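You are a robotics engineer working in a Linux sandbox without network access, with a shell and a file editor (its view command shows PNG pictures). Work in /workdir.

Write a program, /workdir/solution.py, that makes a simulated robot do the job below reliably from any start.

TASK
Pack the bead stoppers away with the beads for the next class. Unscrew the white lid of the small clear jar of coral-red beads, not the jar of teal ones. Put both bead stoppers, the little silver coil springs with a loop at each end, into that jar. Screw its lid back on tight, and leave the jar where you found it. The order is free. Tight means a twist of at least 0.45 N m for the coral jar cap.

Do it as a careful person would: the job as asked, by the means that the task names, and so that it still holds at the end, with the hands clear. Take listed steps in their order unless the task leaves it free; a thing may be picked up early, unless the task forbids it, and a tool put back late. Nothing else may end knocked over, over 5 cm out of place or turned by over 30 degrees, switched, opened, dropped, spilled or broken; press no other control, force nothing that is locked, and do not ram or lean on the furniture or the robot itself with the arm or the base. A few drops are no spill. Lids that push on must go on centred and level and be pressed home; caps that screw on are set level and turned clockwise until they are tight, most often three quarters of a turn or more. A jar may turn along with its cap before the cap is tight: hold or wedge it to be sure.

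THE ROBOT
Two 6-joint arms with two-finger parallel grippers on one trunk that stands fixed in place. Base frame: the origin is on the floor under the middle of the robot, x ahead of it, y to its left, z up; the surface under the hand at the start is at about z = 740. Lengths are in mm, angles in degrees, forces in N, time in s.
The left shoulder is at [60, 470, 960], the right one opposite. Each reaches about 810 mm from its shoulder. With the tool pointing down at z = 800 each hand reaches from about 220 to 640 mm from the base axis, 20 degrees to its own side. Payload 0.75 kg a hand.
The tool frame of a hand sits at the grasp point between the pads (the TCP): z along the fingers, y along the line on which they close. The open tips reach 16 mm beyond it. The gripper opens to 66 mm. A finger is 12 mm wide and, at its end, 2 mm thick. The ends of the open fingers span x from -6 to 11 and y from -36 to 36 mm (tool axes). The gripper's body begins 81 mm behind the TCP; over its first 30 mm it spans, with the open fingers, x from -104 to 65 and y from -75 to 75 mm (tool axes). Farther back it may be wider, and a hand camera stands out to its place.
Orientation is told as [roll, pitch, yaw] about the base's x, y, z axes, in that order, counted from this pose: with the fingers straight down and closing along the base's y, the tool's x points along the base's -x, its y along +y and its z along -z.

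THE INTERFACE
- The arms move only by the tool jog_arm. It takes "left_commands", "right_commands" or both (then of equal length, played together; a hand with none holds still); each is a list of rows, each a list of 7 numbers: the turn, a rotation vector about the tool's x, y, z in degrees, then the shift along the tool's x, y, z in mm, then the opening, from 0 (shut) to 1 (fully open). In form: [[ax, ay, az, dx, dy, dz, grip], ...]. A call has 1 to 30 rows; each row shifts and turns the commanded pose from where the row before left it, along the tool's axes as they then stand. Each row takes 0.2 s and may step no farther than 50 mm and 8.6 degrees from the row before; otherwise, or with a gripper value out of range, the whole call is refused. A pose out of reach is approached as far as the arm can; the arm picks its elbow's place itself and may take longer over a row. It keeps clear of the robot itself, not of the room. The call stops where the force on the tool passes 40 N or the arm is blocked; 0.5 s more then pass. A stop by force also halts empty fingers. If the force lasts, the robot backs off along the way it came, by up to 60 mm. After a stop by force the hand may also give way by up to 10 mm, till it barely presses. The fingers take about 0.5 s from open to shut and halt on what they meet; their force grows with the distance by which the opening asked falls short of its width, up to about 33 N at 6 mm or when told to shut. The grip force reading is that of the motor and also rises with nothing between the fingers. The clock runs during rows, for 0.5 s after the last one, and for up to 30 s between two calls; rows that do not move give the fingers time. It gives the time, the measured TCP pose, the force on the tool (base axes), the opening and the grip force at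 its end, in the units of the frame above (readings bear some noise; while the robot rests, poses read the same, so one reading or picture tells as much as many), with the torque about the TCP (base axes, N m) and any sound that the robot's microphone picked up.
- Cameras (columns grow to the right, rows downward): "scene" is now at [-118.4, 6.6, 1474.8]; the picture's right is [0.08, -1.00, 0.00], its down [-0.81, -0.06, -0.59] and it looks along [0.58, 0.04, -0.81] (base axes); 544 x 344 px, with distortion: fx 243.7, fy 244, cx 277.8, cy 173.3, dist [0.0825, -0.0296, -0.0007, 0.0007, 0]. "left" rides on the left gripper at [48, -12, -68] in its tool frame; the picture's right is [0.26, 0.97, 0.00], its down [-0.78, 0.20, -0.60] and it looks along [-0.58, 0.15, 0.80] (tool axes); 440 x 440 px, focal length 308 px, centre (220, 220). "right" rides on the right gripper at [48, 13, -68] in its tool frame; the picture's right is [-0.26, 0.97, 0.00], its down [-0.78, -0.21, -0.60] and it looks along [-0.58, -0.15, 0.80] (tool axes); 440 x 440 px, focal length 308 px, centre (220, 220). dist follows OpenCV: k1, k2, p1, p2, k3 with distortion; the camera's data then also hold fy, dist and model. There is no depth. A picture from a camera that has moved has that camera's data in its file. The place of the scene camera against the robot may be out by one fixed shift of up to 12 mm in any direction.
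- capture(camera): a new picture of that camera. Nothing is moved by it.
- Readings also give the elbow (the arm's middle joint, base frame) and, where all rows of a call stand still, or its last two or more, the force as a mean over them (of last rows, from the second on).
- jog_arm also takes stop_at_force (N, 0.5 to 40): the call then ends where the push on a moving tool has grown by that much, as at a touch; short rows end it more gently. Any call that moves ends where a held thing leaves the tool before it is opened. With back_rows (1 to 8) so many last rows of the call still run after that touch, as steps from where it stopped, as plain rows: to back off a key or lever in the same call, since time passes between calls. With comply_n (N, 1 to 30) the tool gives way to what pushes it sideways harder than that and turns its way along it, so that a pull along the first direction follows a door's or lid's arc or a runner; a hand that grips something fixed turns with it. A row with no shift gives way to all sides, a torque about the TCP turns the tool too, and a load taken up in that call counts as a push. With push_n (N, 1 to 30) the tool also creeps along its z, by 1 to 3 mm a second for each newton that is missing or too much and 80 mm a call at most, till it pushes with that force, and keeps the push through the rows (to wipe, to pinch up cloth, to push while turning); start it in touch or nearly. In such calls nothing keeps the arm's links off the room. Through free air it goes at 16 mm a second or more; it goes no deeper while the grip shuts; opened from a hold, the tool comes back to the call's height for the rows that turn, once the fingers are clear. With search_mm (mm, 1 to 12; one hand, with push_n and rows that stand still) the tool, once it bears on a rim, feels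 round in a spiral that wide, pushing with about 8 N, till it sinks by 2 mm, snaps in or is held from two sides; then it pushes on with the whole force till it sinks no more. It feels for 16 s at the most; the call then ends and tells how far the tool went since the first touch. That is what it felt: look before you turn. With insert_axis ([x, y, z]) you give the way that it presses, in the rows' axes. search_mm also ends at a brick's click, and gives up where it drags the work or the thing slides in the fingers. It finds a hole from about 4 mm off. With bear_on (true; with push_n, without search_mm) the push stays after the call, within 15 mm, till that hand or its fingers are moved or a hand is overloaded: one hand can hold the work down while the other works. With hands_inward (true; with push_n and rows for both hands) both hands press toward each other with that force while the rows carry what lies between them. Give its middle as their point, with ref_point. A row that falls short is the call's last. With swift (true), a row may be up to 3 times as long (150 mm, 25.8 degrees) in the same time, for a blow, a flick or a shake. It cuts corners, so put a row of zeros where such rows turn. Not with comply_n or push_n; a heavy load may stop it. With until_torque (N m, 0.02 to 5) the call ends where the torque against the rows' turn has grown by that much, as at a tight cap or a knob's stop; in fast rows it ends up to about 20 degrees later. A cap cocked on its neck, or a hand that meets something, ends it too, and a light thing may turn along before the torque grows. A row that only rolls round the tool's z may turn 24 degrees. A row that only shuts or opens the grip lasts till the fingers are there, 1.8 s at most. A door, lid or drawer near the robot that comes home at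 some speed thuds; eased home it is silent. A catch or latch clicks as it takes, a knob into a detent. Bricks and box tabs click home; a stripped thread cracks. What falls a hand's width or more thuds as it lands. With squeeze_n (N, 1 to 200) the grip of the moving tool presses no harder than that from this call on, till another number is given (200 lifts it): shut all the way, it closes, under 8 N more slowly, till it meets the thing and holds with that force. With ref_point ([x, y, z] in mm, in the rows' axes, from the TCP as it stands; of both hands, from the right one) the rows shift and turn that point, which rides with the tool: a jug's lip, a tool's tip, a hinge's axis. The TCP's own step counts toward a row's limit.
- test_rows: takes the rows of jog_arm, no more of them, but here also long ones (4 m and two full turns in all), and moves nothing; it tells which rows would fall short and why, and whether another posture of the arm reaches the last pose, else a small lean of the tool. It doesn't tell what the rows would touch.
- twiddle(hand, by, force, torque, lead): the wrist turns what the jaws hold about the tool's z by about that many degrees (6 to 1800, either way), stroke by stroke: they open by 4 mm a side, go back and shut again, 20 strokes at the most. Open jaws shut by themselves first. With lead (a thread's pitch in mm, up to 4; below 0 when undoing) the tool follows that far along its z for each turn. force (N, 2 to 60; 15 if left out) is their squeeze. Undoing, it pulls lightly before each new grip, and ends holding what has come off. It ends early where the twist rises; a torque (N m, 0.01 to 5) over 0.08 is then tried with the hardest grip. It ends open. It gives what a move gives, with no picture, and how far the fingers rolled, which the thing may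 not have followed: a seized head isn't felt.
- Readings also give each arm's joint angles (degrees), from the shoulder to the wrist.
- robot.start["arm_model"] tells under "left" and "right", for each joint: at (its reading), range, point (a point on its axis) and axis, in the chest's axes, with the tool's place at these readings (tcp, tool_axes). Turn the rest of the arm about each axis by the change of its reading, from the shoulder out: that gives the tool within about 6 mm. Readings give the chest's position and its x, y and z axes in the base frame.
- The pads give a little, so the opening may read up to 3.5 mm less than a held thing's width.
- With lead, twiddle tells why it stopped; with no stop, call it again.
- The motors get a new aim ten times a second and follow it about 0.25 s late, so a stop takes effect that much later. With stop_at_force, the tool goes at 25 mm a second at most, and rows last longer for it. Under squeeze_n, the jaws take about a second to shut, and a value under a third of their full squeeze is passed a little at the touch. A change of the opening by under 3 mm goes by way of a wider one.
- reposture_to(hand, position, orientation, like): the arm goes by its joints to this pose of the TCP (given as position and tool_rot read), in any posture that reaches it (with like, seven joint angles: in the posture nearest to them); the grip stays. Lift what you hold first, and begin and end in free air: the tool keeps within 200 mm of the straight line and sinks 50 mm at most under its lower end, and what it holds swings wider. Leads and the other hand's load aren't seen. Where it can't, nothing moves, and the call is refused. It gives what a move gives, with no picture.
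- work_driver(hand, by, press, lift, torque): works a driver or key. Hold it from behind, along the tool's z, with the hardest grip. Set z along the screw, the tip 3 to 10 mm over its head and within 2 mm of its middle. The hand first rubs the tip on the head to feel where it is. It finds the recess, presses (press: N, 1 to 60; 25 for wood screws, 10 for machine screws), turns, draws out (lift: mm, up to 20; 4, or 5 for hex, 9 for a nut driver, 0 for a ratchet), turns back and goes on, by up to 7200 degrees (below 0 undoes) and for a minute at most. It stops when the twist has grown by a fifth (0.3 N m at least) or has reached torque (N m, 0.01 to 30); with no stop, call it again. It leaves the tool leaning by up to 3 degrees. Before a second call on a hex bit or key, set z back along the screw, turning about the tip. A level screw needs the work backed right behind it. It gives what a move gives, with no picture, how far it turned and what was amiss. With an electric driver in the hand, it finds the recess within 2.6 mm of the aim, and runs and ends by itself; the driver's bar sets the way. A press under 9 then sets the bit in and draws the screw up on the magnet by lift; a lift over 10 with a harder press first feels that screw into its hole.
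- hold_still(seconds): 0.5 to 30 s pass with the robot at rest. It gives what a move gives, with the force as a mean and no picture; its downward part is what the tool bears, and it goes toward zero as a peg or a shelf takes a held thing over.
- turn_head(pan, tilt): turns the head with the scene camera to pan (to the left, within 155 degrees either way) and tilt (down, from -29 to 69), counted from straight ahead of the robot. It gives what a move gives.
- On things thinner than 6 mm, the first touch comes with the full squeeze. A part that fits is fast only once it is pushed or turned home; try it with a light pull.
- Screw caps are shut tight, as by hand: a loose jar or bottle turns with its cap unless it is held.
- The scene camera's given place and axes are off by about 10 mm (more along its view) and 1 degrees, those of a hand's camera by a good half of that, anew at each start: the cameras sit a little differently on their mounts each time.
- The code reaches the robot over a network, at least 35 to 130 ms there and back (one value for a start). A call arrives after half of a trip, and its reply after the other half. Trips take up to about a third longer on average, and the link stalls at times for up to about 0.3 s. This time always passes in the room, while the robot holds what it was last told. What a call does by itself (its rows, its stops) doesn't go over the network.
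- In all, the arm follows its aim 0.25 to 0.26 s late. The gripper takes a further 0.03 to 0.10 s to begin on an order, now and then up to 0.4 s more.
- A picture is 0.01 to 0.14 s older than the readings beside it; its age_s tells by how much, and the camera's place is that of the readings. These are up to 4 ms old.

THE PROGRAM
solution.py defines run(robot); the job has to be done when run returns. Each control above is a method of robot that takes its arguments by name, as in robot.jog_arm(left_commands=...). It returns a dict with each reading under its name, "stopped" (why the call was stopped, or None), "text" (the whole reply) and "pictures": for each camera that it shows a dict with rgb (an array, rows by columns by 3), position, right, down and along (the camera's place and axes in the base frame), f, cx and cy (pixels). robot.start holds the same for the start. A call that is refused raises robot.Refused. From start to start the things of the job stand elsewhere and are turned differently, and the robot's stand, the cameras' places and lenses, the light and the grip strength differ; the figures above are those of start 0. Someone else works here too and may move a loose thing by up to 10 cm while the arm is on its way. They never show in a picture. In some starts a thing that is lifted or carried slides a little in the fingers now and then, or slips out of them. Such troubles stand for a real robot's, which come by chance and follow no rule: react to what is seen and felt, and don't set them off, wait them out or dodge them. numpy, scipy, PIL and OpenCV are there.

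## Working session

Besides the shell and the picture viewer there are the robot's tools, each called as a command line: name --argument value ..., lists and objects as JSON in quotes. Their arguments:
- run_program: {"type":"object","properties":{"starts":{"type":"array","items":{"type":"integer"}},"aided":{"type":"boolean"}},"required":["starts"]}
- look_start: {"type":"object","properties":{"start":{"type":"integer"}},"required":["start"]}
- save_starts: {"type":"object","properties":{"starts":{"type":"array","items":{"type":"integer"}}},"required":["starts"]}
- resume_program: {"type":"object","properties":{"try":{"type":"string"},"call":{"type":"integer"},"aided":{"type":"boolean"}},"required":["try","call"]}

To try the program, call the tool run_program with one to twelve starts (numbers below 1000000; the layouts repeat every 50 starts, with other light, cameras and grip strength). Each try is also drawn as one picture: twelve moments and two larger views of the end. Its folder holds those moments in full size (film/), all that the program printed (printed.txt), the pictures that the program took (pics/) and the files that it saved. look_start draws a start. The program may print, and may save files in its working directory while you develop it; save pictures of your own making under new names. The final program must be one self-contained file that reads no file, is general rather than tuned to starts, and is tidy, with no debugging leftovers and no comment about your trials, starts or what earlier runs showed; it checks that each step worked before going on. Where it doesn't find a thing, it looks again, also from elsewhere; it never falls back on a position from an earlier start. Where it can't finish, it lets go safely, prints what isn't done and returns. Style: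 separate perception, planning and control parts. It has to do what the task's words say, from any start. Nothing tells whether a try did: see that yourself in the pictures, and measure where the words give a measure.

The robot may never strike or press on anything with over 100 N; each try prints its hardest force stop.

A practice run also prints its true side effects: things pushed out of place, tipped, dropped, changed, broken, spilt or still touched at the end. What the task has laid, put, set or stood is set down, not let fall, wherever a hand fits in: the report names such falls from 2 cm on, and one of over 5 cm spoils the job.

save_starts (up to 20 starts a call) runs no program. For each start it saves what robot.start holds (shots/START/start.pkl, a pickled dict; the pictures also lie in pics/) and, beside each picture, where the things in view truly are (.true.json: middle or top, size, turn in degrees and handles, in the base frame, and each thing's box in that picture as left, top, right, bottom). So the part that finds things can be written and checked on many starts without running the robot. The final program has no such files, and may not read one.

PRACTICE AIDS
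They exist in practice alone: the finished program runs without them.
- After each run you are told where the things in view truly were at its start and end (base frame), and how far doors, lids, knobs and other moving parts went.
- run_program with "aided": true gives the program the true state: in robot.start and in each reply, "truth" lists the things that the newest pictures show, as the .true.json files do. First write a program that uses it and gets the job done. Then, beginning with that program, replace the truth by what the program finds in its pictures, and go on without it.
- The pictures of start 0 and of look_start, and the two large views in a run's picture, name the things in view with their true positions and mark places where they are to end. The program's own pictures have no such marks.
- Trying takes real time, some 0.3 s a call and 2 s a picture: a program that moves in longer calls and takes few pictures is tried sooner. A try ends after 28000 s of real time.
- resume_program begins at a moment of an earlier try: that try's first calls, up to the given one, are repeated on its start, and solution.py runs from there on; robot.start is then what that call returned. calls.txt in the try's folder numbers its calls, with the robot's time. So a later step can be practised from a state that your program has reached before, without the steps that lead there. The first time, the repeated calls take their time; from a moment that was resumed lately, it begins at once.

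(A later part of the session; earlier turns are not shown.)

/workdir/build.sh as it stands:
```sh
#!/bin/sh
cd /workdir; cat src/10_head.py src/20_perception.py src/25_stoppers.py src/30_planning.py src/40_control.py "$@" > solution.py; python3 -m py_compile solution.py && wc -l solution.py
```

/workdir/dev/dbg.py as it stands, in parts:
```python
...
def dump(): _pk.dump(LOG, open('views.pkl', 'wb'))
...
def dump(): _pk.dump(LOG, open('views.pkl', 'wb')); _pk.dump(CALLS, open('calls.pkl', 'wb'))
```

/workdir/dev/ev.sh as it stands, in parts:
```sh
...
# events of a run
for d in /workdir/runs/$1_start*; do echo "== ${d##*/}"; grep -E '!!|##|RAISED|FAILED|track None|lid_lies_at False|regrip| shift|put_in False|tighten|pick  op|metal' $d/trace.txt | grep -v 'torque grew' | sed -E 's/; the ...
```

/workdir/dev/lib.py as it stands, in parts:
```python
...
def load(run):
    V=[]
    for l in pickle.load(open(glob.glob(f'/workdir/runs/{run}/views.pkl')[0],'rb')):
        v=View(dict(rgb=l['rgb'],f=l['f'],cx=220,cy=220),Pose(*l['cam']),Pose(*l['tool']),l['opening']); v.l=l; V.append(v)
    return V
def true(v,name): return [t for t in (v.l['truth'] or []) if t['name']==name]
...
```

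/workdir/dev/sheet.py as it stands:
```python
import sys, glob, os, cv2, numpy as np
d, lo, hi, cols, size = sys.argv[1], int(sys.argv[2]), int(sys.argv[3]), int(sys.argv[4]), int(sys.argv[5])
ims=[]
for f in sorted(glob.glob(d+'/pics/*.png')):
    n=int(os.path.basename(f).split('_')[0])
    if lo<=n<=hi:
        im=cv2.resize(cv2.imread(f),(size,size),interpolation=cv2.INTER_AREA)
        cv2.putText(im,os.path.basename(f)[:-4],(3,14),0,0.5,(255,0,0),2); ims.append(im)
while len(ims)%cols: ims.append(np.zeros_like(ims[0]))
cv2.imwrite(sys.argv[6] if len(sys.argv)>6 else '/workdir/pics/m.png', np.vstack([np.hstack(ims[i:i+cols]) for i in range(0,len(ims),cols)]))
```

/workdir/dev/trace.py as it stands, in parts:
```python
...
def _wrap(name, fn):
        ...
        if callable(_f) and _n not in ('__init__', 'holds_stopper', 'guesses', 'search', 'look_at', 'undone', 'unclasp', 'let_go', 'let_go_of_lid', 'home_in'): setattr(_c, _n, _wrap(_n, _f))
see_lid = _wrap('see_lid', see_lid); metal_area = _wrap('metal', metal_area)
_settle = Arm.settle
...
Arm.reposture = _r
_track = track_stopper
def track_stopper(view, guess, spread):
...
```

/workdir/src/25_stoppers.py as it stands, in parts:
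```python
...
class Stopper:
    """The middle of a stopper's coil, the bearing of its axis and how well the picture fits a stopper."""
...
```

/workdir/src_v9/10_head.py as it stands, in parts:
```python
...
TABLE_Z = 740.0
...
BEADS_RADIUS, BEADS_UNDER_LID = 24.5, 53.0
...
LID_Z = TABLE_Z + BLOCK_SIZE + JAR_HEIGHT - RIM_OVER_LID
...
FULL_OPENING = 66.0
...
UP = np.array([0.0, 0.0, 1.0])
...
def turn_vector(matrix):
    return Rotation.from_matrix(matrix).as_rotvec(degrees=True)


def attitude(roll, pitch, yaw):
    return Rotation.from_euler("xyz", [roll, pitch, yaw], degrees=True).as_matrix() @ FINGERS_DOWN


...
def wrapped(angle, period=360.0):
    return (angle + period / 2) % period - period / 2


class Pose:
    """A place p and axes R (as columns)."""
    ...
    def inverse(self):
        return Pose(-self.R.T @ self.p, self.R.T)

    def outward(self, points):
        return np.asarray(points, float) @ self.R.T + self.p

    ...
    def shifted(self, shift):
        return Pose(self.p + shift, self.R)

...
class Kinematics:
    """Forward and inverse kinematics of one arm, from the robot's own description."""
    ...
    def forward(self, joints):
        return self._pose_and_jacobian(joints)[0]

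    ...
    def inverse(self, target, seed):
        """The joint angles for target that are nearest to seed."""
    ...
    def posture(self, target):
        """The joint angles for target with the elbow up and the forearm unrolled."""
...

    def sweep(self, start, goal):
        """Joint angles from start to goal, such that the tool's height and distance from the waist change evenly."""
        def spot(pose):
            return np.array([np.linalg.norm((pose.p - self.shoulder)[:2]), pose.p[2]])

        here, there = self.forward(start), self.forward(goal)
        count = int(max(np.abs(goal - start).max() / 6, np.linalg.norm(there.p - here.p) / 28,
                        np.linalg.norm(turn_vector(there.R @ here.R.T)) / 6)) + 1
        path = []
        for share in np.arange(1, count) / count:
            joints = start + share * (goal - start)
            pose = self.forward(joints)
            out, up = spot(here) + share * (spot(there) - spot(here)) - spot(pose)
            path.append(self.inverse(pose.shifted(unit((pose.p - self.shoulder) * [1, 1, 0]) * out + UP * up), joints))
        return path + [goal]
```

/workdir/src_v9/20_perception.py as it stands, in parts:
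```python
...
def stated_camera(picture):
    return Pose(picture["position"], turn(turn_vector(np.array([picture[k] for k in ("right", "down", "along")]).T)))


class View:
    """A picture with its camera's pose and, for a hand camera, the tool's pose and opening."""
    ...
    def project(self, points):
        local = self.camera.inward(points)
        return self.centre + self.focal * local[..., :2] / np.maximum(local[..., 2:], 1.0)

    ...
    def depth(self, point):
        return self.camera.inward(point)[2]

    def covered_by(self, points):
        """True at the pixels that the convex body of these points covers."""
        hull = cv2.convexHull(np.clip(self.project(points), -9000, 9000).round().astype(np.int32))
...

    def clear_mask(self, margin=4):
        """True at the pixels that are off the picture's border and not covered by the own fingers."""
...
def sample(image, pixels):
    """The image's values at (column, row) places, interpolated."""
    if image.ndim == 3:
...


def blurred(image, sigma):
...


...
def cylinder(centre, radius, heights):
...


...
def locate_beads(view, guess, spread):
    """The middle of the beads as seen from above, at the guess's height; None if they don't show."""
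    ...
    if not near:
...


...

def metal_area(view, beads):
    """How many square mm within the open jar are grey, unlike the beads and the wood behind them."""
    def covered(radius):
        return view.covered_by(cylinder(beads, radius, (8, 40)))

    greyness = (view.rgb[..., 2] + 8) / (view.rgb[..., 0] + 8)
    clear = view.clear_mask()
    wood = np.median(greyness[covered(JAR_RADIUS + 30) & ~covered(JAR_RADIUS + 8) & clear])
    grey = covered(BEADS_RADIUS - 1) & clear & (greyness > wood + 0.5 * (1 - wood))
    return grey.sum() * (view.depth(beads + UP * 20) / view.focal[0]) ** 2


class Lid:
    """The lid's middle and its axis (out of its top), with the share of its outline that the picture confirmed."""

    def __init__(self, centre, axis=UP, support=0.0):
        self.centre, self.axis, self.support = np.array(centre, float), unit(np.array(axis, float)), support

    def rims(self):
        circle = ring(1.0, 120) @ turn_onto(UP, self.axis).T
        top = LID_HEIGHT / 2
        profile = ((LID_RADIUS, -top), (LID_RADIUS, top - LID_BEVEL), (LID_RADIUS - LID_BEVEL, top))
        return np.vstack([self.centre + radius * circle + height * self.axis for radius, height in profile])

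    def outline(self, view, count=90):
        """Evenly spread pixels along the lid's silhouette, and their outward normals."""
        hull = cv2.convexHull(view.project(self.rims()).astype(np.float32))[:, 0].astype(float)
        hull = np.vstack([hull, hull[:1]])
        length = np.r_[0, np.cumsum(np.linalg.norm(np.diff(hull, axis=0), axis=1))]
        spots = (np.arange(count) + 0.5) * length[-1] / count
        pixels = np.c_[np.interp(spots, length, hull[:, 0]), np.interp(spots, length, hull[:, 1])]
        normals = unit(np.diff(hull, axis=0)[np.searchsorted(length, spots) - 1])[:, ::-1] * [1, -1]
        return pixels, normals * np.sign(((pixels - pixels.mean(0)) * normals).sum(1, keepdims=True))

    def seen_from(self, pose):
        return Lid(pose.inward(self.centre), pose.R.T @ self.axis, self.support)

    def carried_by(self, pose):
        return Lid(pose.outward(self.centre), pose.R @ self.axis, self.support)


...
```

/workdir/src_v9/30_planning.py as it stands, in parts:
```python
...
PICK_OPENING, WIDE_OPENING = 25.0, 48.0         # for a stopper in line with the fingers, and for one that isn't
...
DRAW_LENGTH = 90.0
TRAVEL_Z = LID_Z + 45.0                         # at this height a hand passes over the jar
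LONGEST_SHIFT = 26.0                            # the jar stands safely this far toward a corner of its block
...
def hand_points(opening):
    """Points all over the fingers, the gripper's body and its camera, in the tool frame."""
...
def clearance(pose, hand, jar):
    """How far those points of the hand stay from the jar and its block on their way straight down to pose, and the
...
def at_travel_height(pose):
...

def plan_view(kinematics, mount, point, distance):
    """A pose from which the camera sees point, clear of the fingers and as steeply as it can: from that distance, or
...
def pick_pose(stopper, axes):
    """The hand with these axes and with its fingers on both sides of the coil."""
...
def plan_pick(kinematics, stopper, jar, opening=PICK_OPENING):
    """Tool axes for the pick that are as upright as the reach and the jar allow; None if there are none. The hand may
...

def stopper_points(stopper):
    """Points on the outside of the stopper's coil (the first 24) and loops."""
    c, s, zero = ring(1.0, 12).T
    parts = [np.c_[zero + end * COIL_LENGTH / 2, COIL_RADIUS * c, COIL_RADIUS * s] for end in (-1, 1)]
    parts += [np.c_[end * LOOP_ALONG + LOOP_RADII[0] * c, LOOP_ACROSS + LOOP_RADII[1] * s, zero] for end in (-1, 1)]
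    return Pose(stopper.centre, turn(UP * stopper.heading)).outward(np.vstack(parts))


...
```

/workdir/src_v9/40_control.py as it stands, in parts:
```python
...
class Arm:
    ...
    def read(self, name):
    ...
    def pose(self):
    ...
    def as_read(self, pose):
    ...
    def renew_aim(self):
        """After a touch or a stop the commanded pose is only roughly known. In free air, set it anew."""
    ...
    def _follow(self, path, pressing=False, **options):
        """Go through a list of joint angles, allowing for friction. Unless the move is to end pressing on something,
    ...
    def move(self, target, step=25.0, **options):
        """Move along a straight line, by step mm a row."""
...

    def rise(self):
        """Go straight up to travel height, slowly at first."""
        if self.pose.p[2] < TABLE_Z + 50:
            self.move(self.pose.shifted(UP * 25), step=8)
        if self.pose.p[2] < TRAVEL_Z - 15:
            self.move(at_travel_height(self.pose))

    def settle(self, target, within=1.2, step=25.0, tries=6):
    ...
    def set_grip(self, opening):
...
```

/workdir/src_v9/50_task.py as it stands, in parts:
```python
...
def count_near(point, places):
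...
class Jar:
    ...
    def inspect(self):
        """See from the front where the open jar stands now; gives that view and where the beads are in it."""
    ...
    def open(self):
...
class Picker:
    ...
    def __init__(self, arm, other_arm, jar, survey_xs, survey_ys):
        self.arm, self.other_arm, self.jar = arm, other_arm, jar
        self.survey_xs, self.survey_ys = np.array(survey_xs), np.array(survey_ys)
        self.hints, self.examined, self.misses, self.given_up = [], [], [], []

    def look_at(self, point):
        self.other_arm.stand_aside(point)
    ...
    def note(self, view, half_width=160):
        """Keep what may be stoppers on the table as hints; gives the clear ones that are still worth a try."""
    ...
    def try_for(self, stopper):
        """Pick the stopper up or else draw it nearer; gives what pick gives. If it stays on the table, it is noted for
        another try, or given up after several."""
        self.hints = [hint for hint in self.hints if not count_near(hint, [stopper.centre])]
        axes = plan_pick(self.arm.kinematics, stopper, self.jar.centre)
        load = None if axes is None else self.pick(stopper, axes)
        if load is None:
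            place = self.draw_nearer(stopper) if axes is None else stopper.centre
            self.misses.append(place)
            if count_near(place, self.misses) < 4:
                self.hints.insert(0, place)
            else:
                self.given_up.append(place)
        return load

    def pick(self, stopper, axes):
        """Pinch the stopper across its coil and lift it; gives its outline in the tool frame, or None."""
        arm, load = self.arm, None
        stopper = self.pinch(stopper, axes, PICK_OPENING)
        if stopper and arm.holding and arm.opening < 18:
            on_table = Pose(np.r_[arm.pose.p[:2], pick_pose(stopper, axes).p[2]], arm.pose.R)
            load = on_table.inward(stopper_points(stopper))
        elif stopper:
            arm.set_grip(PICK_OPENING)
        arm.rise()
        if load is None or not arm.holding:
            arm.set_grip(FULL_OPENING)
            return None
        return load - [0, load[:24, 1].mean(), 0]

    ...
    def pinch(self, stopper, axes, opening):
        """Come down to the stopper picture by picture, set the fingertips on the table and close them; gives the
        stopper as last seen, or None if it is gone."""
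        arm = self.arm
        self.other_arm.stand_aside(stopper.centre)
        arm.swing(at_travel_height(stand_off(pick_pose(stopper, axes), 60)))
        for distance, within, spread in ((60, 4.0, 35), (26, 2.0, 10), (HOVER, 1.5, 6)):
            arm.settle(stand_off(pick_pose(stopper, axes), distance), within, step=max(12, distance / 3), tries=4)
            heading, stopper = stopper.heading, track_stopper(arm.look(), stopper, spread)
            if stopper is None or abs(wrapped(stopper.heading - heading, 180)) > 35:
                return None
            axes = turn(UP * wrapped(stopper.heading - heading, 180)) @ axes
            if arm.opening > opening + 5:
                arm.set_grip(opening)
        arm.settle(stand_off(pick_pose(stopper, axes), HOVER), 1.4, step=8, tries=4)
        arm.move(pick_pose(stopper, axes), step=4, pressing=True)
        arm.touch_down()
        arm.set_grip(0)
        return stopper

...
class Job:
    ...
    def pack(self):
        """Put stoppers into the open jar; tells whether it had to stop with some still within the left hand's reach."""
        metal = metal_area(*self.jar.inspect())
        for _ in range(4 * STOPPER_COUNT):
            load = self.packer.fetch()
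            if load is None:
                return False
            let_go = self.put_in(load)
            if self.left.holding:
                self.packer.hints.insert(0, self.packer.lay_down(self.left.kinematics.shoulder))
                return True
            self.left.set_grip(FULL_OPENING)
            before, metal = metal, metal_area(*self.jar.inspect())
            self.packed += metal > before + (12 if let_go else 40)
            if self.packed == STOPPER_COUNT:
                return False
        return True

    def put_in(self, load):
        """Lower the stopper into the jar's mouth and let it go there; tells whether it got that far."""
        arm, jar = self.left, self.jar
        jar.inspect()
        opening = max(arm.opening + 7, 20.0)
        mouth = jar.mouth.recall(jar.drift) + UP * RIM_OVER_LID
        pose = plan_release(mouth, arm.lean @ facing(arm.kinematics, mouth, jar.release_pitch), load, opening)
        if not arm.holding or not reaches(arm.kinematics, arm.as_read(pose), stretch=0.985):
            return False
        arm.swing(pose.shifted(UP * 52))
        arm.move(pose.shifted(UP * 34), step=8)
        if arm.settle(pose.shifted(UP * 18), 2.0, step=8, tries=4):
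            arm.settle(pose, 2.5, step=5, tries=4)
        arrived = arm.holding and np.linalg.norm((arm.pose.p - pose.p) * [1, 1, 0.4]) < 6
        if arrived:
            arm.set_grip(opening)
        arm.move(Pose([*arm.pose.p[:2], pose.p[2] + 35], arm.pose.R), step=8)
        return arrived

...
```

```bash
cd /workdir; python3 - <<'E'
import pickle,glob,numpy as np
np.set_printoptions(suppress=True,precision=1,linewidth=200)
C=pickle.load(open('runs/048_start90/calls.pkl','rb'))
for i,c in enumerate(C):
    if 128<c['reply']['time']<137:
        r=c['reply']; a=c['args']
        print(i,r['time'],{k:v for k,v in a.items() if 'commands' not in k},r['left_position'],r['left_ft_force'],r['stopped'])
        if 'left_commands' in a: print(np.array(a['left_commands']))
E
grep -h "drift\[" runs/*/trace.txt /dev/null | head -0; for f in runs/*/trace.txt; do grep -h "drift\[" $f | sed -E 's/.*drift\[([^]]*)\].*/\1/' | awk -v f=$f '{d=sqrt($1*$1+$2*$2); if(d>m)m=d} END{if(m>6)print f,m}'; done; ls runs/047_start90/pics | grep png | sed -n 33,50p | tr '\n' ' '
```

```text
47 128.4 {} [357.6, 186.4, 772.8] [-3.7, 4.9, -0.7] None
[[ 1.  -0.  -0.4  1.3 -1.1  7.   0.4]
 [-0.   0.  -0.   0.   0.   0.   0.4]
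 [ 0.   0.   0.   0.   0.   0.   0.4]
 [-0.7 -0.   0.2 -0.5  0.7 -5.2  0.4]]
48 131.7 {} [357.6, 187.9, 759.0] [1.3, -0.6, 5.5] None
[[ 0.9  0.2  0.3  0.1 -3.7 10.8  0.4]
 [ 0.2  0.1  0.  -0.3 -1.3  4.   0.4]
 [ 0.   0.   0.  -0.4 -0.3  3.5  0.4]
 [-0.   0.   0.  -0.3 -0.1  3.4  0.4]
 [-0.   0.  -0.   0.   0.   0.   0.4]
 [ 0.   0.   0.   0.   0.   0.   0.4]]
49 133.3 {'push_n': 2.0, 'insert_axis': [-0.000872833468035948, 0.0035429331316352416, 0.9999933428711223]} [357.4, 187.7, 754.7] [2.6, -3.1, 10.2] None
[[0.  0.  0.  0.  0.  0.  0.4]
 [0.  0.  0.  0.  0.  0.  0.4]
 [0.  0.  0.  0.  0.  0.  0.4]
 [0.  0.  0.  0.  0.  0.  0.4]
 [0.  0.  0.  0.  0.  0.  0.4]]
50 134.2 {} [355.3, 188.9, 754.8] [4.5, -2.0, 1.1] stopped in row 1 (left hand): the force on the tool passed its limit at 40 N (the readings are from after the stop); the commanded pose is now the measured one
[[0. 0. 0. 0. 0. 0. 0.]
 [0. 0. 0. 0. 0. 0. 0.]]
51 135.2 {} [354.8, 189.3, 754.9] [-6.0, 3.6, 0.1] None
[[0. 0. 0. 0. 0. 0. 0.]
 [0. 0. 0. 0. 0. 0. 0.]]
runs/021_start38/trace.txt 24.0185
runs/021_start57/trace.txt 8.36301
runs/025_start33/trace.txt 7.82943
runs/027_start75/trace.txt 16.7765
runs/027_start76/trace.txt 25.8182
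runs/027_start77/trace.txt 11.8983
runs/027_start78/trace.txt 15.761
145_left.png 158_left.png 160_left.png 162_left.png 165_left.png 167_left.png 169_left.png 171_left.png 174_left.png 177_left.png 179_left.png 183_left.png 192_left.png 196_left.png 198_right.png 201_left.png 208_left.png 210_left.png 
```

```bash
cd /workdir; python3 dev/sheet.py runs/047_start90 69 140 5 300 pics/m.png
```

```text
(no output)
```

View /workdir/pics/m.png

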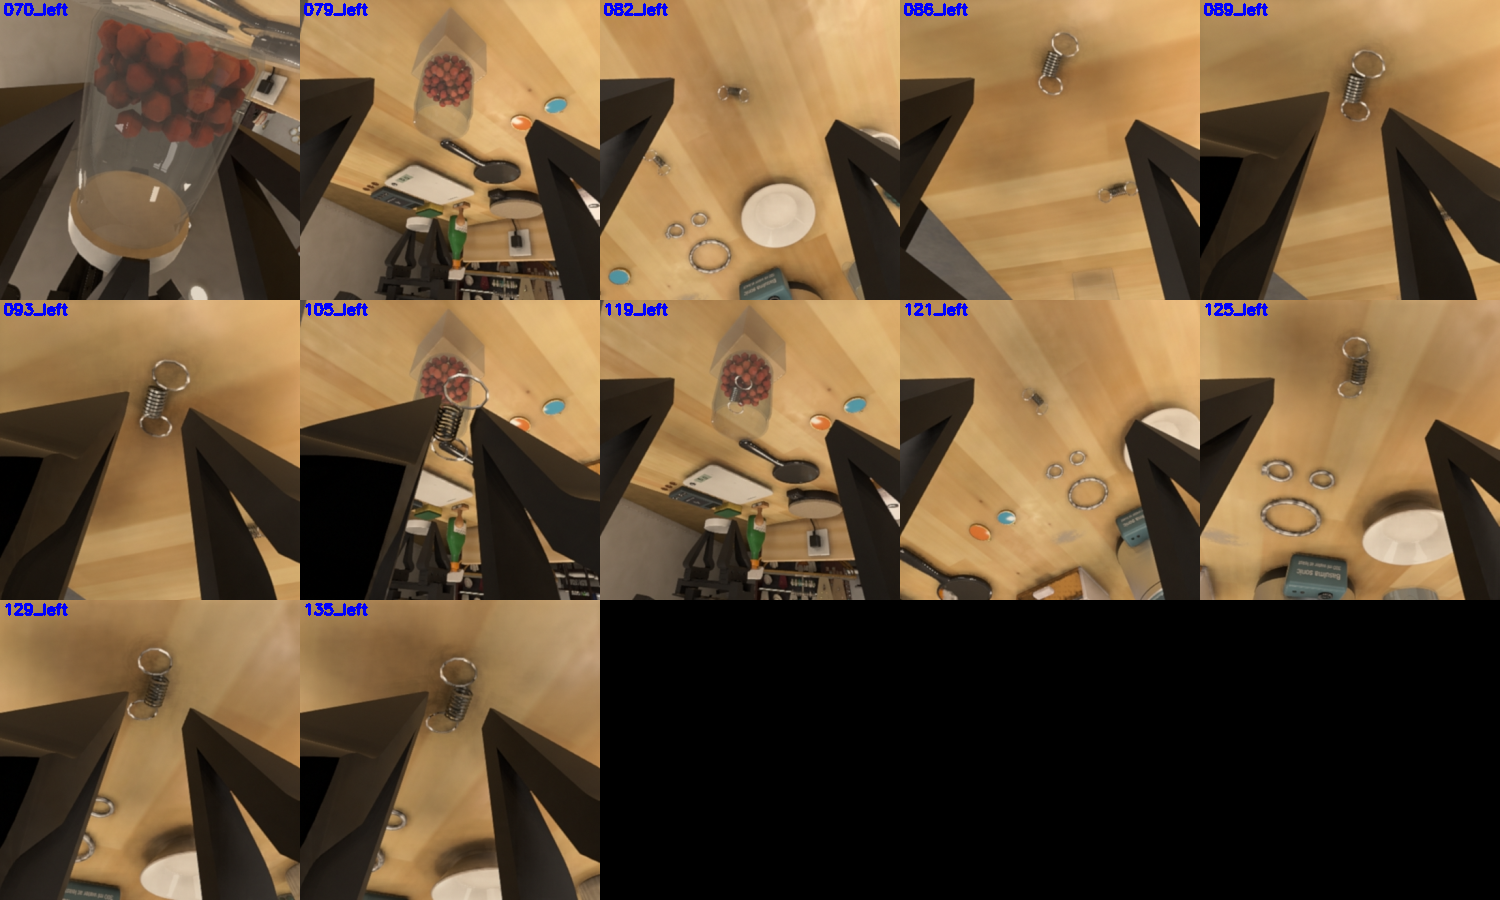

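```bash
cd /workdir; python3 - <<'E'
import pickle,glob,numpy as np
np.set_printoptions(suppress=True,precision=1,linewidth=200)
rows=[]
for d in sorted(glob.glob('runs/0[2-4]*_start*')):
    try: C=pickle.load(open(d+'/calls.pkl','rb'))
    except Exception: continue
    for i,c in enumerate(C[:-1]):
        if c['args'].get('push_n')==2.0:
            s='left' if 'left_commands' in c['args'] else 'right'
            n=C[i+1]
            if s+'_commands' in n['args'] and n['args'][s+'_commands'][0][6]==0 and c['args'][s+'_commands'][0][6]>0:
                r,q=c['reply'],n['reply']
                dp=np.array(q[s+'_position'])-r[s+'_position']
                rows.append((bool(q['stopped']),r[s+'_ft_force'][2],q[s+'_ft_force'][2],np.hypot(*q[s+'_ft_force'][:2]),np.hypot(*dp[:2]),dp[2],q[s+'_opening'],r[s+'_joint angles'][3],C[i-1]['reply'][s+'_position'][2]-r[s+'_position'][2]))
                if q['stopped']: print(d,s,np.array(rows[-1]),r[s+'_position'])
R=np.array(rows,float); print(len(R),R[:,0].sum())
print('stop Fz_before Fz_after Fxy_after dxy dz opening elbow crept')
print(np.percentile(R[R[:,0]==0],[5,25,50,75,95,100],axis=0))
for lo,hi in ((0,50),(50,65),(65,80),(80,95),(95,140)):
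    m=(R[:,7]>=lo)&(R[:,7]<hi); print(lo,hi,m.sum(),R[m].mean(0))
E
python3 - <<'E'
import cv2,numpy as np
ims=[cv2.resize(cv2.imread(f'/workdir/runs/047_start90/pics/{n}_left.png')[20:220,120:320],None,fx=2.5,fy=2.5,interpolation=cv2.INTER_CUBIC) for n in ('079','119','158')]
cv2.imwrite('/workdir/pics/m.png',np.hstack(ims))
E
```

```text
runs/024_start62 left [ 1.  10.7  0.3  4.   0.9 -0.2 18.6 76.6  1.3] [439.9, 115.8, 755.2]
runs/024_start7 left [ 1.  11.7 -1.1  7.5  1.7  0.3 15.7 74.7  3.8] [419.9, 89.3, 755.9]
runs/025_start73 left [ 1.  10.7  1.7  4.7  2.3 -0.3 14.3 72.9  1.8] [412.0, 72.3, 754.9]
runs/048_start90 left [  1.   10.2   1.1   4.9   2.4   0.1  18.9 105.    4.3] [357.4, 187.7, 754.7]
runs/048_start93 right [ 1.   8.5  4.6  3.9  0.9  1.6 10.8 98.6  0. ] [283.5, -126.8, 758.9]
294 5.0
stop Fz_before Fz_after Fxy_after dxy dz opening elbow crept
[[  0.    5.2   5.3   1.3   0.2  -0.9   7.8  48.2   0. ]
 [  0.    7.5   7.    4.    0.7  -0.3  14.1  57.2   1. ]
 [  0.    9.2   8.6   7.8   1.2  -0.1  14.3  71.8   3.1]
 [  0.   10.6  10.   13.2   2.1   0.1  14.5  92.2   4.6]
 [  0.   12.1  12.5  24.7   4.1   1.2  15.1 116.2   7.3]
 [  0.   13.6  19.6  28.3  10.5   3.8  37.6 143.3  11. ]]
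0 50 20 [ 0.   8.6  7.7 14.2  1.4 -0.2 11.  44.5  2.3]
50 65 95 [ 0.   9.1  8.  12.7  1.5 -0.  12.8 56.5  2.7]
65 80 65 [ 0.   9.3  8.6  7.5  1.8 -0.1 14.5 72.6  3.5]
80 95 48 [ 0.   9.8  9.8  6.6  1.7 -0.  14.4 87.5  3.4]
95 140 65 [  0.    8.1   8.4   6.5   1.5  -0.1  13.9 107.8   3.3]
```

View /workdir/pics/m.png

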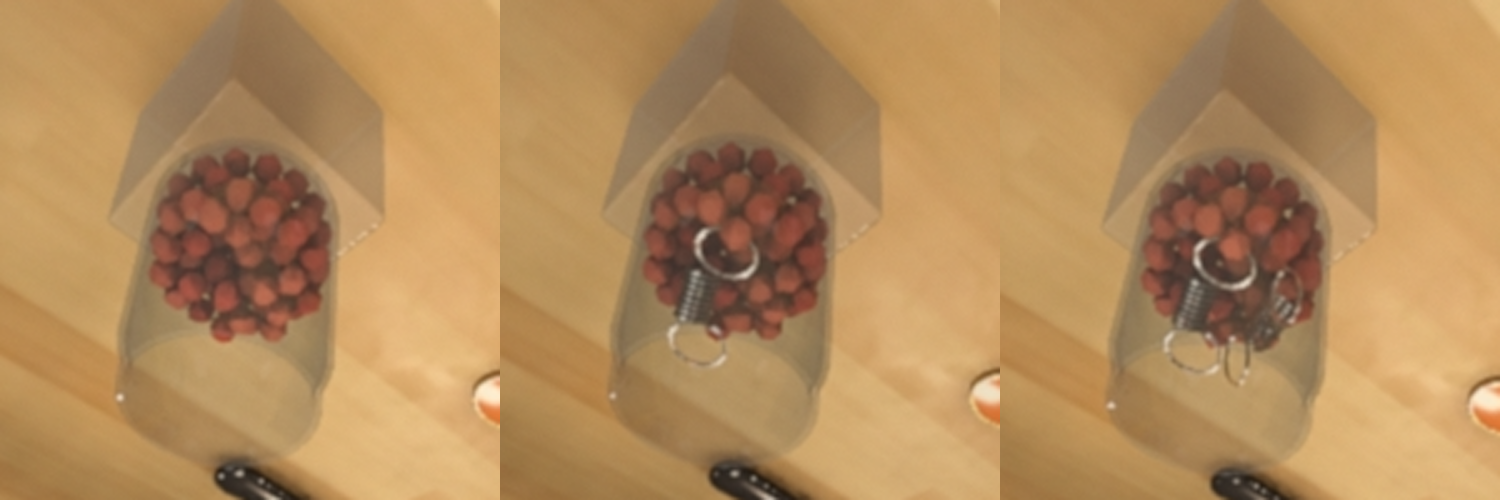

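```bash
cd /workdir/dev; cat > t_change_data.py <<'E'
from lib import *
import re,os
D=[]
for d in sorted(glob.glob('/workdir/runs/0[2-4]*_start*')):
    if not (os.path.exists(d+'/views.pkl') and os.path.exists(d+'/trace.txt')): continue
    T=open(d+'/trace.txt').read()
    ins=re.findall(r'^\d+ inspect +\[([^\]]*)\] op ([\d.]+)/[\d.]+ v(\d+)',T,re.M)
    if not ins: continue
    try: V=load(os.path.basename(d))
    except Exception as e: continue
    seq=[]
    for b,op,n in ins:
        v=V[int(n)]
        if float(op)<60 or not v.l['truth']: continue
        jar=true(v,'coral bead jar')
        if not jar: continue
        k=sum(np.hypot(*(np.array(t['centre'])-jar[0]['centre'])[:2])<25 and 810<t['centre'][2]<872 for t in true(v,'spring bead stopper'))
        seq.append((v.l,np.array(b.split(),float),k))
    D.append((os.path.basename(d),seq))
pickle.dump(D,open('/workdir/dev/change.pkl','wb'))
print(len(D),sum(len(s) for _,s in D)); print([(n[:3]+n[9:],[k for *_,k in s]) for n,s in D][-30:])
E
python3 t_change_data.py
```

```text
99 415
[('03283', [np.int64(0), 1, 2, 2]), ('03287', [0, 1, 2, 2]), ('03288', [0, 1, 2, 2]), ('033109', [0, 1, 2, 2]), ('033110', [0, 1, 2, 2]), ('033111', [np.int64(0), np.int64(1), 2, 2]), ('033112', [0, 1, 2, 2]), ('033113', [0, 1, 2, 2]), ('033114', [0, 1, 2, 2]), ('033115', [np.int64(0), np.int64(1), 2, 2]), ('033116', [np.int64(0), np.int64(1), 2, 2]), ('033117', [0, 1, 2, 2]), ('033118', [np.int64(0), np.int64(1), 2, 2]), ('033119', [0, 1, 2, 2]), ('033120', [np.int64(0), np.int64(1), 2, 2]), ('035123', [0, 1, 2, 2]), ('035126', [0, 1, 2, 2]), ('045133', [0, 1, 2, 2]), ('045134', [np.int64(0), np.int64(1), 2, 2]), ('045135', [0, 1, 2, 2]), ('045136', [np.int64(0), np.int64(1), 2, 2]), ('045137', [0, 1, 2, 2]), ('045138', [0, 1, 2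, 2]), ('045139', [0, 1, 2, 2]), ('045150', [np.int64(0), np.int64(1), 2, 2]), ('045151', [np.int64(0), np.int64(1), 2, 2]), ('045152', [0, 1, 2, 2]), ('04890', [0, 1, 1, 1]), ('04893', [0, np.int64(0), np.int64(1), np.int64(1), 1, 1, 1, 2, 2]), ('04895', [np.int64(0), np.int64(1), 2, 2])]
```

```bash
cd /workdir/dev; cat > t_change.py <<'E'
from lib import *
D=pickle.load(open('change.pkl','rb'))
def mk(l): return View(dict(rgb=l['rgb'],f=l['f'],cx=220,cy=220),Pose(*l['cam']),Pose(*l['tool']),l['opening'])
def changed(before,bb,after,ba,thr=(0.15,0.2,0.25,0.3),dbg=False):
    def logs(view): return np.log(blurred(view.rgb,0.8)+10)
    inside=after.covered_by(cylinder(ba,BEADS_RADIUS-1,(8,40)))&after.clear_mask()
    pixels=np.argwhere(inside)[:,::-1].astype(float)
    now,then=sample(logs(after),pixels),logs(before)
    start=before.project(after.at_height_many(pixels,ba[2]+12)-ba+bb) if 0 else None
    middle=after.project(ba+UP*12)
    def misses(x):
        M=np.array([[1+x[2],-x[3]],[x[3],1+x[2]]])
        d=sample(then,(pixels-middle)@M.T+before.project(bb+UP*12)+x[:2])-now
        return d-np.median(d,0)
    fit=least_squares(lambda x:misses(x)[::3].ravel(),np.zeros(4),loss='cauchy',f_scale=0.08,x_scale=[1,1,.02,.02])
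    m=np.abs(misses(fit.x)).max(1); s=(after.depth(ba+UP*20)/after.focal[0])**2
    return [(m>t).sum()*s for t in thr],fit.x
R=[]
t=time.time()
for name,seq in D:
    for (l0,b0,k0),(l1,b1,k1) in zip(seq,seq[1:]):
        v0,v1=mk(l0),mk(l1)
        a,x=changed(v0,b0,v1,b1)
        R.append((k1-k0,metal_area(v1,b1)-metal_area(v0,b0),*a,np.hypot(*x[:2]),l1['time']-l0['time'],name,l1['time']))
print(time.time()-t)
A=np.array([r[:8] for r in R],float)
for k in (0,1):
    m=A[:,0]==k; print(k,m.sum()); print(np.percentile(A[m,1:],[0,2,10,50,90,98,100],axis=0))
print([ (r[8],r[9],round(r[1]),round(r[3])) for r in sorted((r for r in R if r[0]==0),key=lambda r:-r[3])[:10]])
print([ (r[8],r[9],round(r[1]),round(r[3])) for r in sorted((r for r in R if r[0]==1),key=lambda r:r[3])[:10]])
E
python3 t_change.py
```

```text
42.403165340423584
0 126
[[ -70.4    2.9    0.     0.     0.     0.     1.4]
 [ -38.3    6.8    0.2    0.     0.     0.     1.4]
 [ -18.4   16.6    4.5    0.6    0.     0.1    1.5]
 [   4.2   46.2   16.6    6.9    3.2    0.2    1.7]
 [  28.7  185.6  105.8   66.2   43.8    0.4   74.6]
 [  47.7  614.5  445.4  326.9  243.2    1.1  283.4]
 [  79.6 1027.7  807.6  635.6  505.6    1.8  377. ]]
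1 190
[[ 22.6 255.9 177.9 122.3  75.1   0.   42.1]
 [ 38.7 281.8 196.3 136.4 104.5   0.1  44.8]
 [ 75.1 336.6 234.6 172.  123.4   0.1  47.5]
 [156.7 408.7 293.  221.1 167.4   0.3  55.1]
 [231.9 508.7 379.9 293.4 224.7   0.5  71.9]
 [259.4 596.9 430.3 340.8 275.3   0.7  85.8]
 [297.  673.8 516.6 402.8 321.4   1.3 119.4]]
[('026_start64', 607.0, 57, 808), ('021_start38', 195.1, 80, 508), ('030_start70', 524.7, 31, 461), ('026_start66', 753.0, 33, 430), ('030_start82', 592.5, 39, 358), ('021_start38', 283.8, -34, 286), ('026_start69', 569.7, 4, 224), ('026_start74', 536.3, -57, 194), ('026_start72', 597.7, -9, 176), ('026_start64', 664.0, 16, 161)]
[('021_start55', 162.6, 123, 178), ('026_start66', 328.5, 79, 185), ('025_start69', 230.7, 59, 186), ('033_start118', 163.7, 120, 194), ('031_start84', 162.6, 104, 197), ('023_start66', 297.1, 97, 200), ('031_start103', 225.3, 134, 204), ('035_start126', 211.3, 25, 209), ('027_start77', 243.7, 28, 209), ('032_start88', 192.2, 93, 214)]
```

```bash
cd /workdir/dev; cat >> t_change.py <<'E'
print('neg',[ (r[8][:3]+r[8][9:],round(r[7]),round(r[1]),round(r[4]),round(r[5])) for r in sorted((r for r in R if r[0]==0 and r[7]<150),key=lambda r:-r[4])[:14]])
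print('pos',[ (r[8][:3]+r[8][9:],round(r[7]),round(r[1]),round(r[4]),round(r[5])) for r in sorted((r for r in R if r[0]==1),key=lambda r:r[4])[:8]])
E
python3 t_change.py | tail -2
```

```text
neg [('02138', 69, 80, 382, 292), ('02138', 32, -34, 191, 130), ('02664', 3, 16, 117, 89), ('02666', 48, 26, 68, 38), ('02366', 3, 17, 65, 44), ('02666', 33, -7, 61, 43), ('02533', 2, 14, 60, 39), ('02664', 38, 38, 56, 47), ('03185', 2, 8, 48, 23), ('02363', 2, 16, 37, 21), ('02138', 50, 19, 36, 29), ('02566', 3, 13, 32, 23), ('02364', 42, -5, 30, 16), ('02670', 50, -4, 30, 14)]
pos [('02366', 64, 97, 122, 75), ('02155', 58, 123, 131, 101), ('02573', 50, 190, 136, 88), ('02569', 78, 59, 136, 96), ('02666', 56, 79, 136, 107), ('033118', 55, 120, 148, 108), ('03184', 53, 104, 153, 109), ('031103', 56, 134, 154, 116)]
```

```bash
cd /workdir; python3 - <<'E'
import re
def sub(f,a,b):
    s=open(f).read(); assert s.count(a)==1,(f,a,s.count(a)); open(f,'w').write(s.replace(a,b))
P='src/20_perception.py'
s=open(P).read()
old=s[s.index('def metal_area'):s.index('class Lid:')]
sub(P,old,'''def changed_area(before, after):
    """How many square mm within the open jar look different in two like views, each given with its beads' middle."""
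    (old_view, old_beads), (view, beads) = before, after
    old_shades, shades = (np.log(blurred(seen.rgb, 0.8) + 10) for seen in (old_view, view))
    inside = view.covered_by(cylinder(beads, BEADS_RADIUS - 1, (8, 40))) & view.clear_mask()
    offsets = np.argwhere(inside)[:, ::-1] - view.project(beads + UP * 12)

    def changes(x):
        pixels = old_view.project(old_beads + UP * 12) + x[:2] + offsets + offsets @ [[x[2], x[3]], [-x[3], x[2]]] / 50
        change = shades[inside] - sample(old_shades, pixels)
        return change - np.median(change, 0)

    alignment = least_squares(lambda x: changes(x)[::3].ravel(), np.zeros(4), loss="cauchy", f_scale=0.08).x
    return (np.abs(changes(alignment)).max(1) > 0.25).sum() * (view.depth(beads + UP * 20) / view.focal[0]) ** 2


''')
T='src/50_task.py'
sub(T,'''        metal = metal_area(*self.jar.inspect())
''','''        contents = self.jar.inspect()
''')
sub(T,'''            before, metal = metal, metal_area(*self.jar.inspect())
            self.packed += metal > before + (12 if let_go else 40)
''','''            before, contents = contents, self.jar.inspect()
            self.packed += changed_area(before, contents) > (80 if let_go else 150)
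''')
# close-up heading
sub(T,'''        self.hints, self.examined, self.misses, self.given_up = [], [], [], []
''','''        self.hints, self.examined, self.misses, self.given_up = [], [], [], []
        self.misjudged = None           # a stopper that lay otherwise than it seemed from afar, as seen from close by
''')
sub(T,'''        axes = plan_pick(self.arm.kinematics, stopper, self.jar.centre)
        load = None if axes is None else self.pick(stopper, axes)
''','''        if self.misjudged and count_near(self.misjudged.centre, [stopper.centre]):
            stopper, self.misjudged = self.misjudged, None
        axes = plan_pick(self.arm.kinematics, stopper, self.jar.centre)
        load = None if axes is None else self.pick(stopper, axes)
''')
sub(T,'''            if stopper is None or abs(wrapped(stopper.heading - heading, 180)) > 35:
                return None
''','''            if stopper is None or abs(wrapped(stopper.heading - heading, 180)) > 35:
                self.misjudged = stopper
                return None
''')
sub(T,'''        stopper as last seen, or None if it is gone."""''','''        stopper as last seen, or None if it is gone or lies another way."""''')
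# low carry
sub(T,'''            arm.set_grip(PICK_OPENING)
        arm.rise()
        if load is None or not arm.holding:
            arm.set_grip(FULL_OPENING)
''','''            arm.set_grip(PICK_OPENING)
        arm.rise(CARRY_Z)
        if load is None or not arm.holding:
            arm.rise()
            arm.set_grip(FULL_OPENING)
''')
sub(T,'''        arm, jar = self.left, self.jar
        jar.inspect()
''','''        arm, jar = self.left, self.jar
        arm.carry_low(jar.front_pose.shifted(jar.drift), jar.centre)
        jar.inspect()
''')
C='src/40_control.py'
sub(C,'''    def rise(self):
        """Go straight up to travel height, slowly at first."""
        if self.pose.p[2] < TABLE_Z + 50:
            self.move(self.pose.shifted(UP * 25), step=8)
        if self.pose.p[2] < TRAVEL_Z - 15:
            self.move(at_travel_height(self.pose))
''','''    def rise(self, z=TRAVEL_Z):
        """Go straight up to that height, slowly at first."""
        if self.pose.p[2] < TABLE_Z + 50:
            self.move(self.pose.shifted(UP * 25), step=8)
        if self.pose.p[2] < z - 15:
            self.move(self.pose.shifted(UP * (z - self.pose.p[2])))

    def carry_low(self, target, jar):
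        """Head for target close above the table, so that what slips doesn't fall far; rise if the jar is in the way."""
        self.renew_aim()
        path = plan_low_way(self.kinematics, self.joints, self.as_read(target), jar)
        if path is None or self._follow(path):
            self.rise()
''')
H='src/10_head.py'
sub(H,'''    def sweep(self, start, goal):
        """Joint angles from start to goal, such that the tool's height and distance from the waist change evenly."""
''','''    def sweep(self, start, goal, height_power=1):
        """Joint angles from start to goal, such that the tool's distance from the waist changes evenly, and its height
        with that power of the share of the way."""
''')
sub(H,'''            out, up = spot(here) + share * (spot(there) - spot(here)) - spot(pose)
''','''            out, up = spot(here) + share ** np.array([1, height_power]) * (spot(there) - spot(here)) - spot(pose)
''')
L='src/30_planning.py'
sub(L,'''TRAVEL_Z = LID_Z + 45.0 ''','''CARRY_Z = TABLE_Z + 65.0                        # at this height a stopper passes over the flat things on the table
TRAVEL_Z = LID_Z + 45.0 ''')
sub(L,'''def stopper_points(stopper):''','''def plan_low_way(kinematics, joints, target, jar):
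    """Joint angles that lead to target and gain their height late; None if the hand would come near the jar."""
    path, hand = kinematics.sweep(joints, kinematics.posture(target), height_power=3), hand_points(PICK_OPENING)
    return path if all(clearance(kinematics.forward(step), hand, jar) > 35 for step in path) else None


def stopper_points(stopper):''')
s=open('dev/trace.py').read()
s=s.replace("metal_area = _wrap('metal', metal_area)","changed_area = _wrap('metal', changed_area)")
s=s.replace("_track = track_stopper","_low = plan_low_way\ndef plan_low_way(k, j, t, jar):\n    r = _low(k, j, t, jar); note('   low way', 'NONE' if r is None else f'{len(r)} rows clearance {min(clearance(k.forward(q), hand_points(PICK_OPENING), jar) for q in r):.0f}', k.forward(j).p); return r\n_track = track_stopper")
open('dev/trace.py','w').write(s)
E
sed -i 's/RAISED|FAILED/RAISED|FAILED|way NONE/' dev/ev.sh
cd dev; cat > t_low.py <<'E'
from lib import *
import os
# the low way from many pick poses, on paper
rng=np.random.default_rng(0); out=[]
for st in sorted(os.listdir('/workdir/shots'),key=int)[:20]:
    S=pickle.load(open(f'/workdir/shots/{st}/start.pkl','rb')); K=Kinematics(S,'left')
    th=json.load(open(glob.glob(f'/workdir/shots/{st}/pics/*scene.true.json')[0]))['things']
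    jar=np.array([t for t in th if t['name']=='coral jar cap'][0]['centre'])
    mount=Pose(S['left_position'],attitude(*S['left_tool_rot'])).inverse()@stated_camera(S['pictures']['left'])
    front=plan_view(K,mount,jar-UP*30,200)
    if front is None: continue
    for k in range(5):
        c=np.r_[jar[0]+rng.uniform(-110,130),jar[1]+rng.uniform(-60,420),744.7]
        s=Stopper(c,rng.uniform(0,360),1); ax=plan_pick(K,s,jar)
        if ax is None: continue
        p=pick_pose(s,ax); p=p.shifted(UP*(CARRY_Z-p.p[2])); q=K.posture(p)
        path=K.sweep(q,K.posture(front),3); P=np.array([K.forward(x).p for x in path]); hand=hand_points(25)
        cl=min(clearance(K.forward(x),hand,jar) for x in path)
        low=min(K.forward(x).outward(hand)[:,2].min() for x in path)-TABLE_Z
        dq=np.abs(np.diff(np.array([q]+path),axis=0)).max(0)
        out.append((*(c-jar)[:2],len(path),cl,low,P[:,0].min()-jar[0],np.abs(np.diff(P[:,2])).max() if len(P)>1 else 0,min(x[4] for x in path),min(x[2] for x in path),dq[3]))
O=np.array(out); print('dx dy rows clearance lowest minx dz/row wrist elbow dforearm'); print(np.percentile(O,[0,10,50,90,100],axis=0)); print(O[O[:,3]<=35])
E
python3 t_low.py; cat > t_c90.py <<'E'
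from lib import *
def mk(n):
    j=json.load(open(f'/workdir/runs/047_start90/pics/{n}_left.json')); j['rgb']=cv2.imread(f'/workdir/runs/047_start90/pics/{n}_left.png')[...,::-1]
    v=View(j,stated_camera(j)); return v,locate_beads(v,np.array([350,-150,816.5]),100)
S=[mk(n) for n in ('079','119','158')]
print([changed_area(a,b) for a,b in zip(S,S[1:])])
E
python3 t_c90.py
```

```text
dx dy rows clearance lowest minx dz/row wrist elbow dforearm
[[-107.6   69.5    6.    12.6   44.4 -105.8   13.2   28.8   46.4    0. ]
 [ -90.3  125.9    8.    23.2   47.1  -82.6   20.1   38.2   50.3    0. ]
 [   9.4  242.    12.    47.7   48.4  -42.2   28.6   47.8   55.4    0. ]
 [ 112.9  383.5   16.    56.7   48.8  -37.9   43.4   57.2   61.6    1.9]
 [ 128.6  411.    28.    58.9   49.   -32.4   56.5   61.7   61.9    3.6]]
[[ 37.7 124.2  12.   34.9  45.3 -38.4  27.9  48.   50.3   1.4]
 [ 55.2 126.7  19.   19.6  47.1 -40.6  20.1  57.8  50.    0.6]
 [ 63.2 192.2   8.   15.5  48.7 -40.6  44.2  58.6  58.5   0. ]
 [ 32.6 102.2   6.   23.4  45.6 -40.6  56.5  54.   58.5   2.9]
 [  9.4 194.1   7.   33.3  48.7 -38.3  47.4  51.9  61.7   0.1]
 [ 19.3 152.5   7.   15.6  49.  -36.6  53.7  59.5  57.6   0. ]
 [ 71.9 186.1   9.   28.8  48.9 -36.6  43.1  60.1  57.6   0. ]
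 [ 46.6  71.4  13.   25.   44.6 -40.3  27.4  46.2  49.6   2.1]
 [-95.7 122.8   8.   32.5  47.8 -88.8  42.4  52.4  50.3   1. ]
 [-35.9  69.5   6.   24.7  48.  -40.7  54.2  28.8  50.1   3.6]
 [124.8 223.1  10.   29.1  48.8 -32.4  37.9  61.7  55.9   0. ]
 [ 28.6 229.1   9.   35.   48.8 -32.4  41.6  54.7  55.9   0. ]
 [-92.7 180.    8.   27.5  48.9 -85.1  46.1  51.7  55.9   0. ]
 [ 42.2 178.4  13.   20.7  48.6 -38.8  28.6  58.2  57.9   0. ]
 [ 51.7  92.6  13.   28.4  47.2 -38.8  28.6  55.3  55.1   2.6]
 [  0.5 183.6   7.   22.6  48.8 -38.8  49.6  56.2  57.9   0. ]
 [ 84.  174.6  10.   29.2  48.2 -38.8  36.3  58.2  53.2   0.3]
 [-23.  140.4  14.   26.5  48.1 -42.2  25.5  57.4  50.7   0.4]
 [-83.  135.3  11.   17.7  48.5 -76.8  31.9  56.6  50.7   0. ]
 [ 92.5 143.6   9.   22.6  47.5 -47.2  38.2  46.8  55.9   3.1]
 [109.3 168.6   9.   33.6  47.5 -47.2  38.2  43.6  58.1   0.9]
 [ 58.4  81.1  28.   12.6  47.2 -37.9  13.2  42.1  61.9   0.9]
 [-92.3 168.6   8.   28.5  48.5 -83.5  42.1  50.4  61.9   0.1]]
[np.float64(205.97144508163618), np.float64(122.62757888913455)]
```

```bash
cd /workdir; python3 - <<'E'
def sub(f,a,b):
    s=open(f).read(); assert s.count(a)==1,(f,a,s.count(a)); open(f,'w').write(s.replace(a,b))
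sub('src/10_head.py','''        count = int(max(np.abs(goal - start).max() / 6, np.linalg.norm(there.p - here.p) / 28,
                        np.linalg.norm(turn_vector(there.R @ here.R.T)) / 6)) + 1
''','''        count = int(max(np.abs(goal - start).max() / 6, np.linalg.norm((there.p - here.p) * [1, 1, height_power]) / 28,
                        np.linalg.norm(turn_vector(there.R @ here.R.T)) / 6)) + 1
''')
sub('src/30_planning.py','''    """Joint angles that lead to target and gain their height late; None if the hand would come near the jar."""
    path, hand = kinematics.sweep(joints, kinematics.posture(target), height_power=3), hand_points(PICK_OPENING)
    return path if all(clearance(kinematics.forward(step), hand, jar) > 35 for step in path) else None
''','''    """Joint angles that lead to target and gain their height as late as the jar allows; None if it is in the way."""
    goal, hand = kinematics.posture(target), hand_points(PICK_OPENING)
    for height_power in (3, 2, 1):
        path = kinematics.sweep(joints, goal, height_power)
        if all(clearance(kinematics.forward(step), hand, jar) > 35 for step in path):
            return path
    return None
''')
E
cd dev; sed -i 's/path=K.sweep(q,K.posture(front),3);/path=plan_low_way(K,q,front,jar) or K.sweep(q,K.posture(front),1);/' t_low.py; python3 t_low.py; cd ..; ./build.sh src/50_task.py dev/dbg.py dev/trace.py
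```

```text
dx dy rows clearance lowest minx dz/row wrist elbow dforearm
[[-107.6   69.5    6.    21.6   44.3 -105.8    4.6   29.3   46.4    0. ]
 [ -90.3  125.9    8.8   35.2   47.2  -83.8   13.9   38.2   50.3    0. ]
 [   9.4  242.    16.    47.3   48.4  -42.2   20.2   48.7   55.4    0. ]
 [ 112.9  383.5   19.    56.7   62.8  -37.9   23.1   61.1   61.6    1.4]
 [ 128.6  411.    28.    58.9   69.2  -32.4   24.4   68.6   61.9    3.2]]
[[ 55.2 126.7  19.   30.4  54.3 -40.6   7.1  63.7  49.7   0.6]
 [ 32.6 102.2   6.   30.1  67.4 -40.6  22.3  59.3  58.5   2.7]
 [ 46.6  71.4  13.   27.8  54.4 -40.3   9.9  47.3  49.5   2.1]
 [ 51.7  92.6  13.   28.9  57.4 -38.8  10.3  59.4  54.9   2.6]
 [-83.  135.3  11.   29.8  60.  -76.8  11.7  60.8  50.7   0. ]
 [ 92.5 143.6   9.   33.1  61.6 -47.2  14.3  49.8  55.6   2.9]
 [ 58.4  81.1  28.   21.6  53.8 -37.9   4.6  42.9  61.9   1.1]]
1916 solution.py
```

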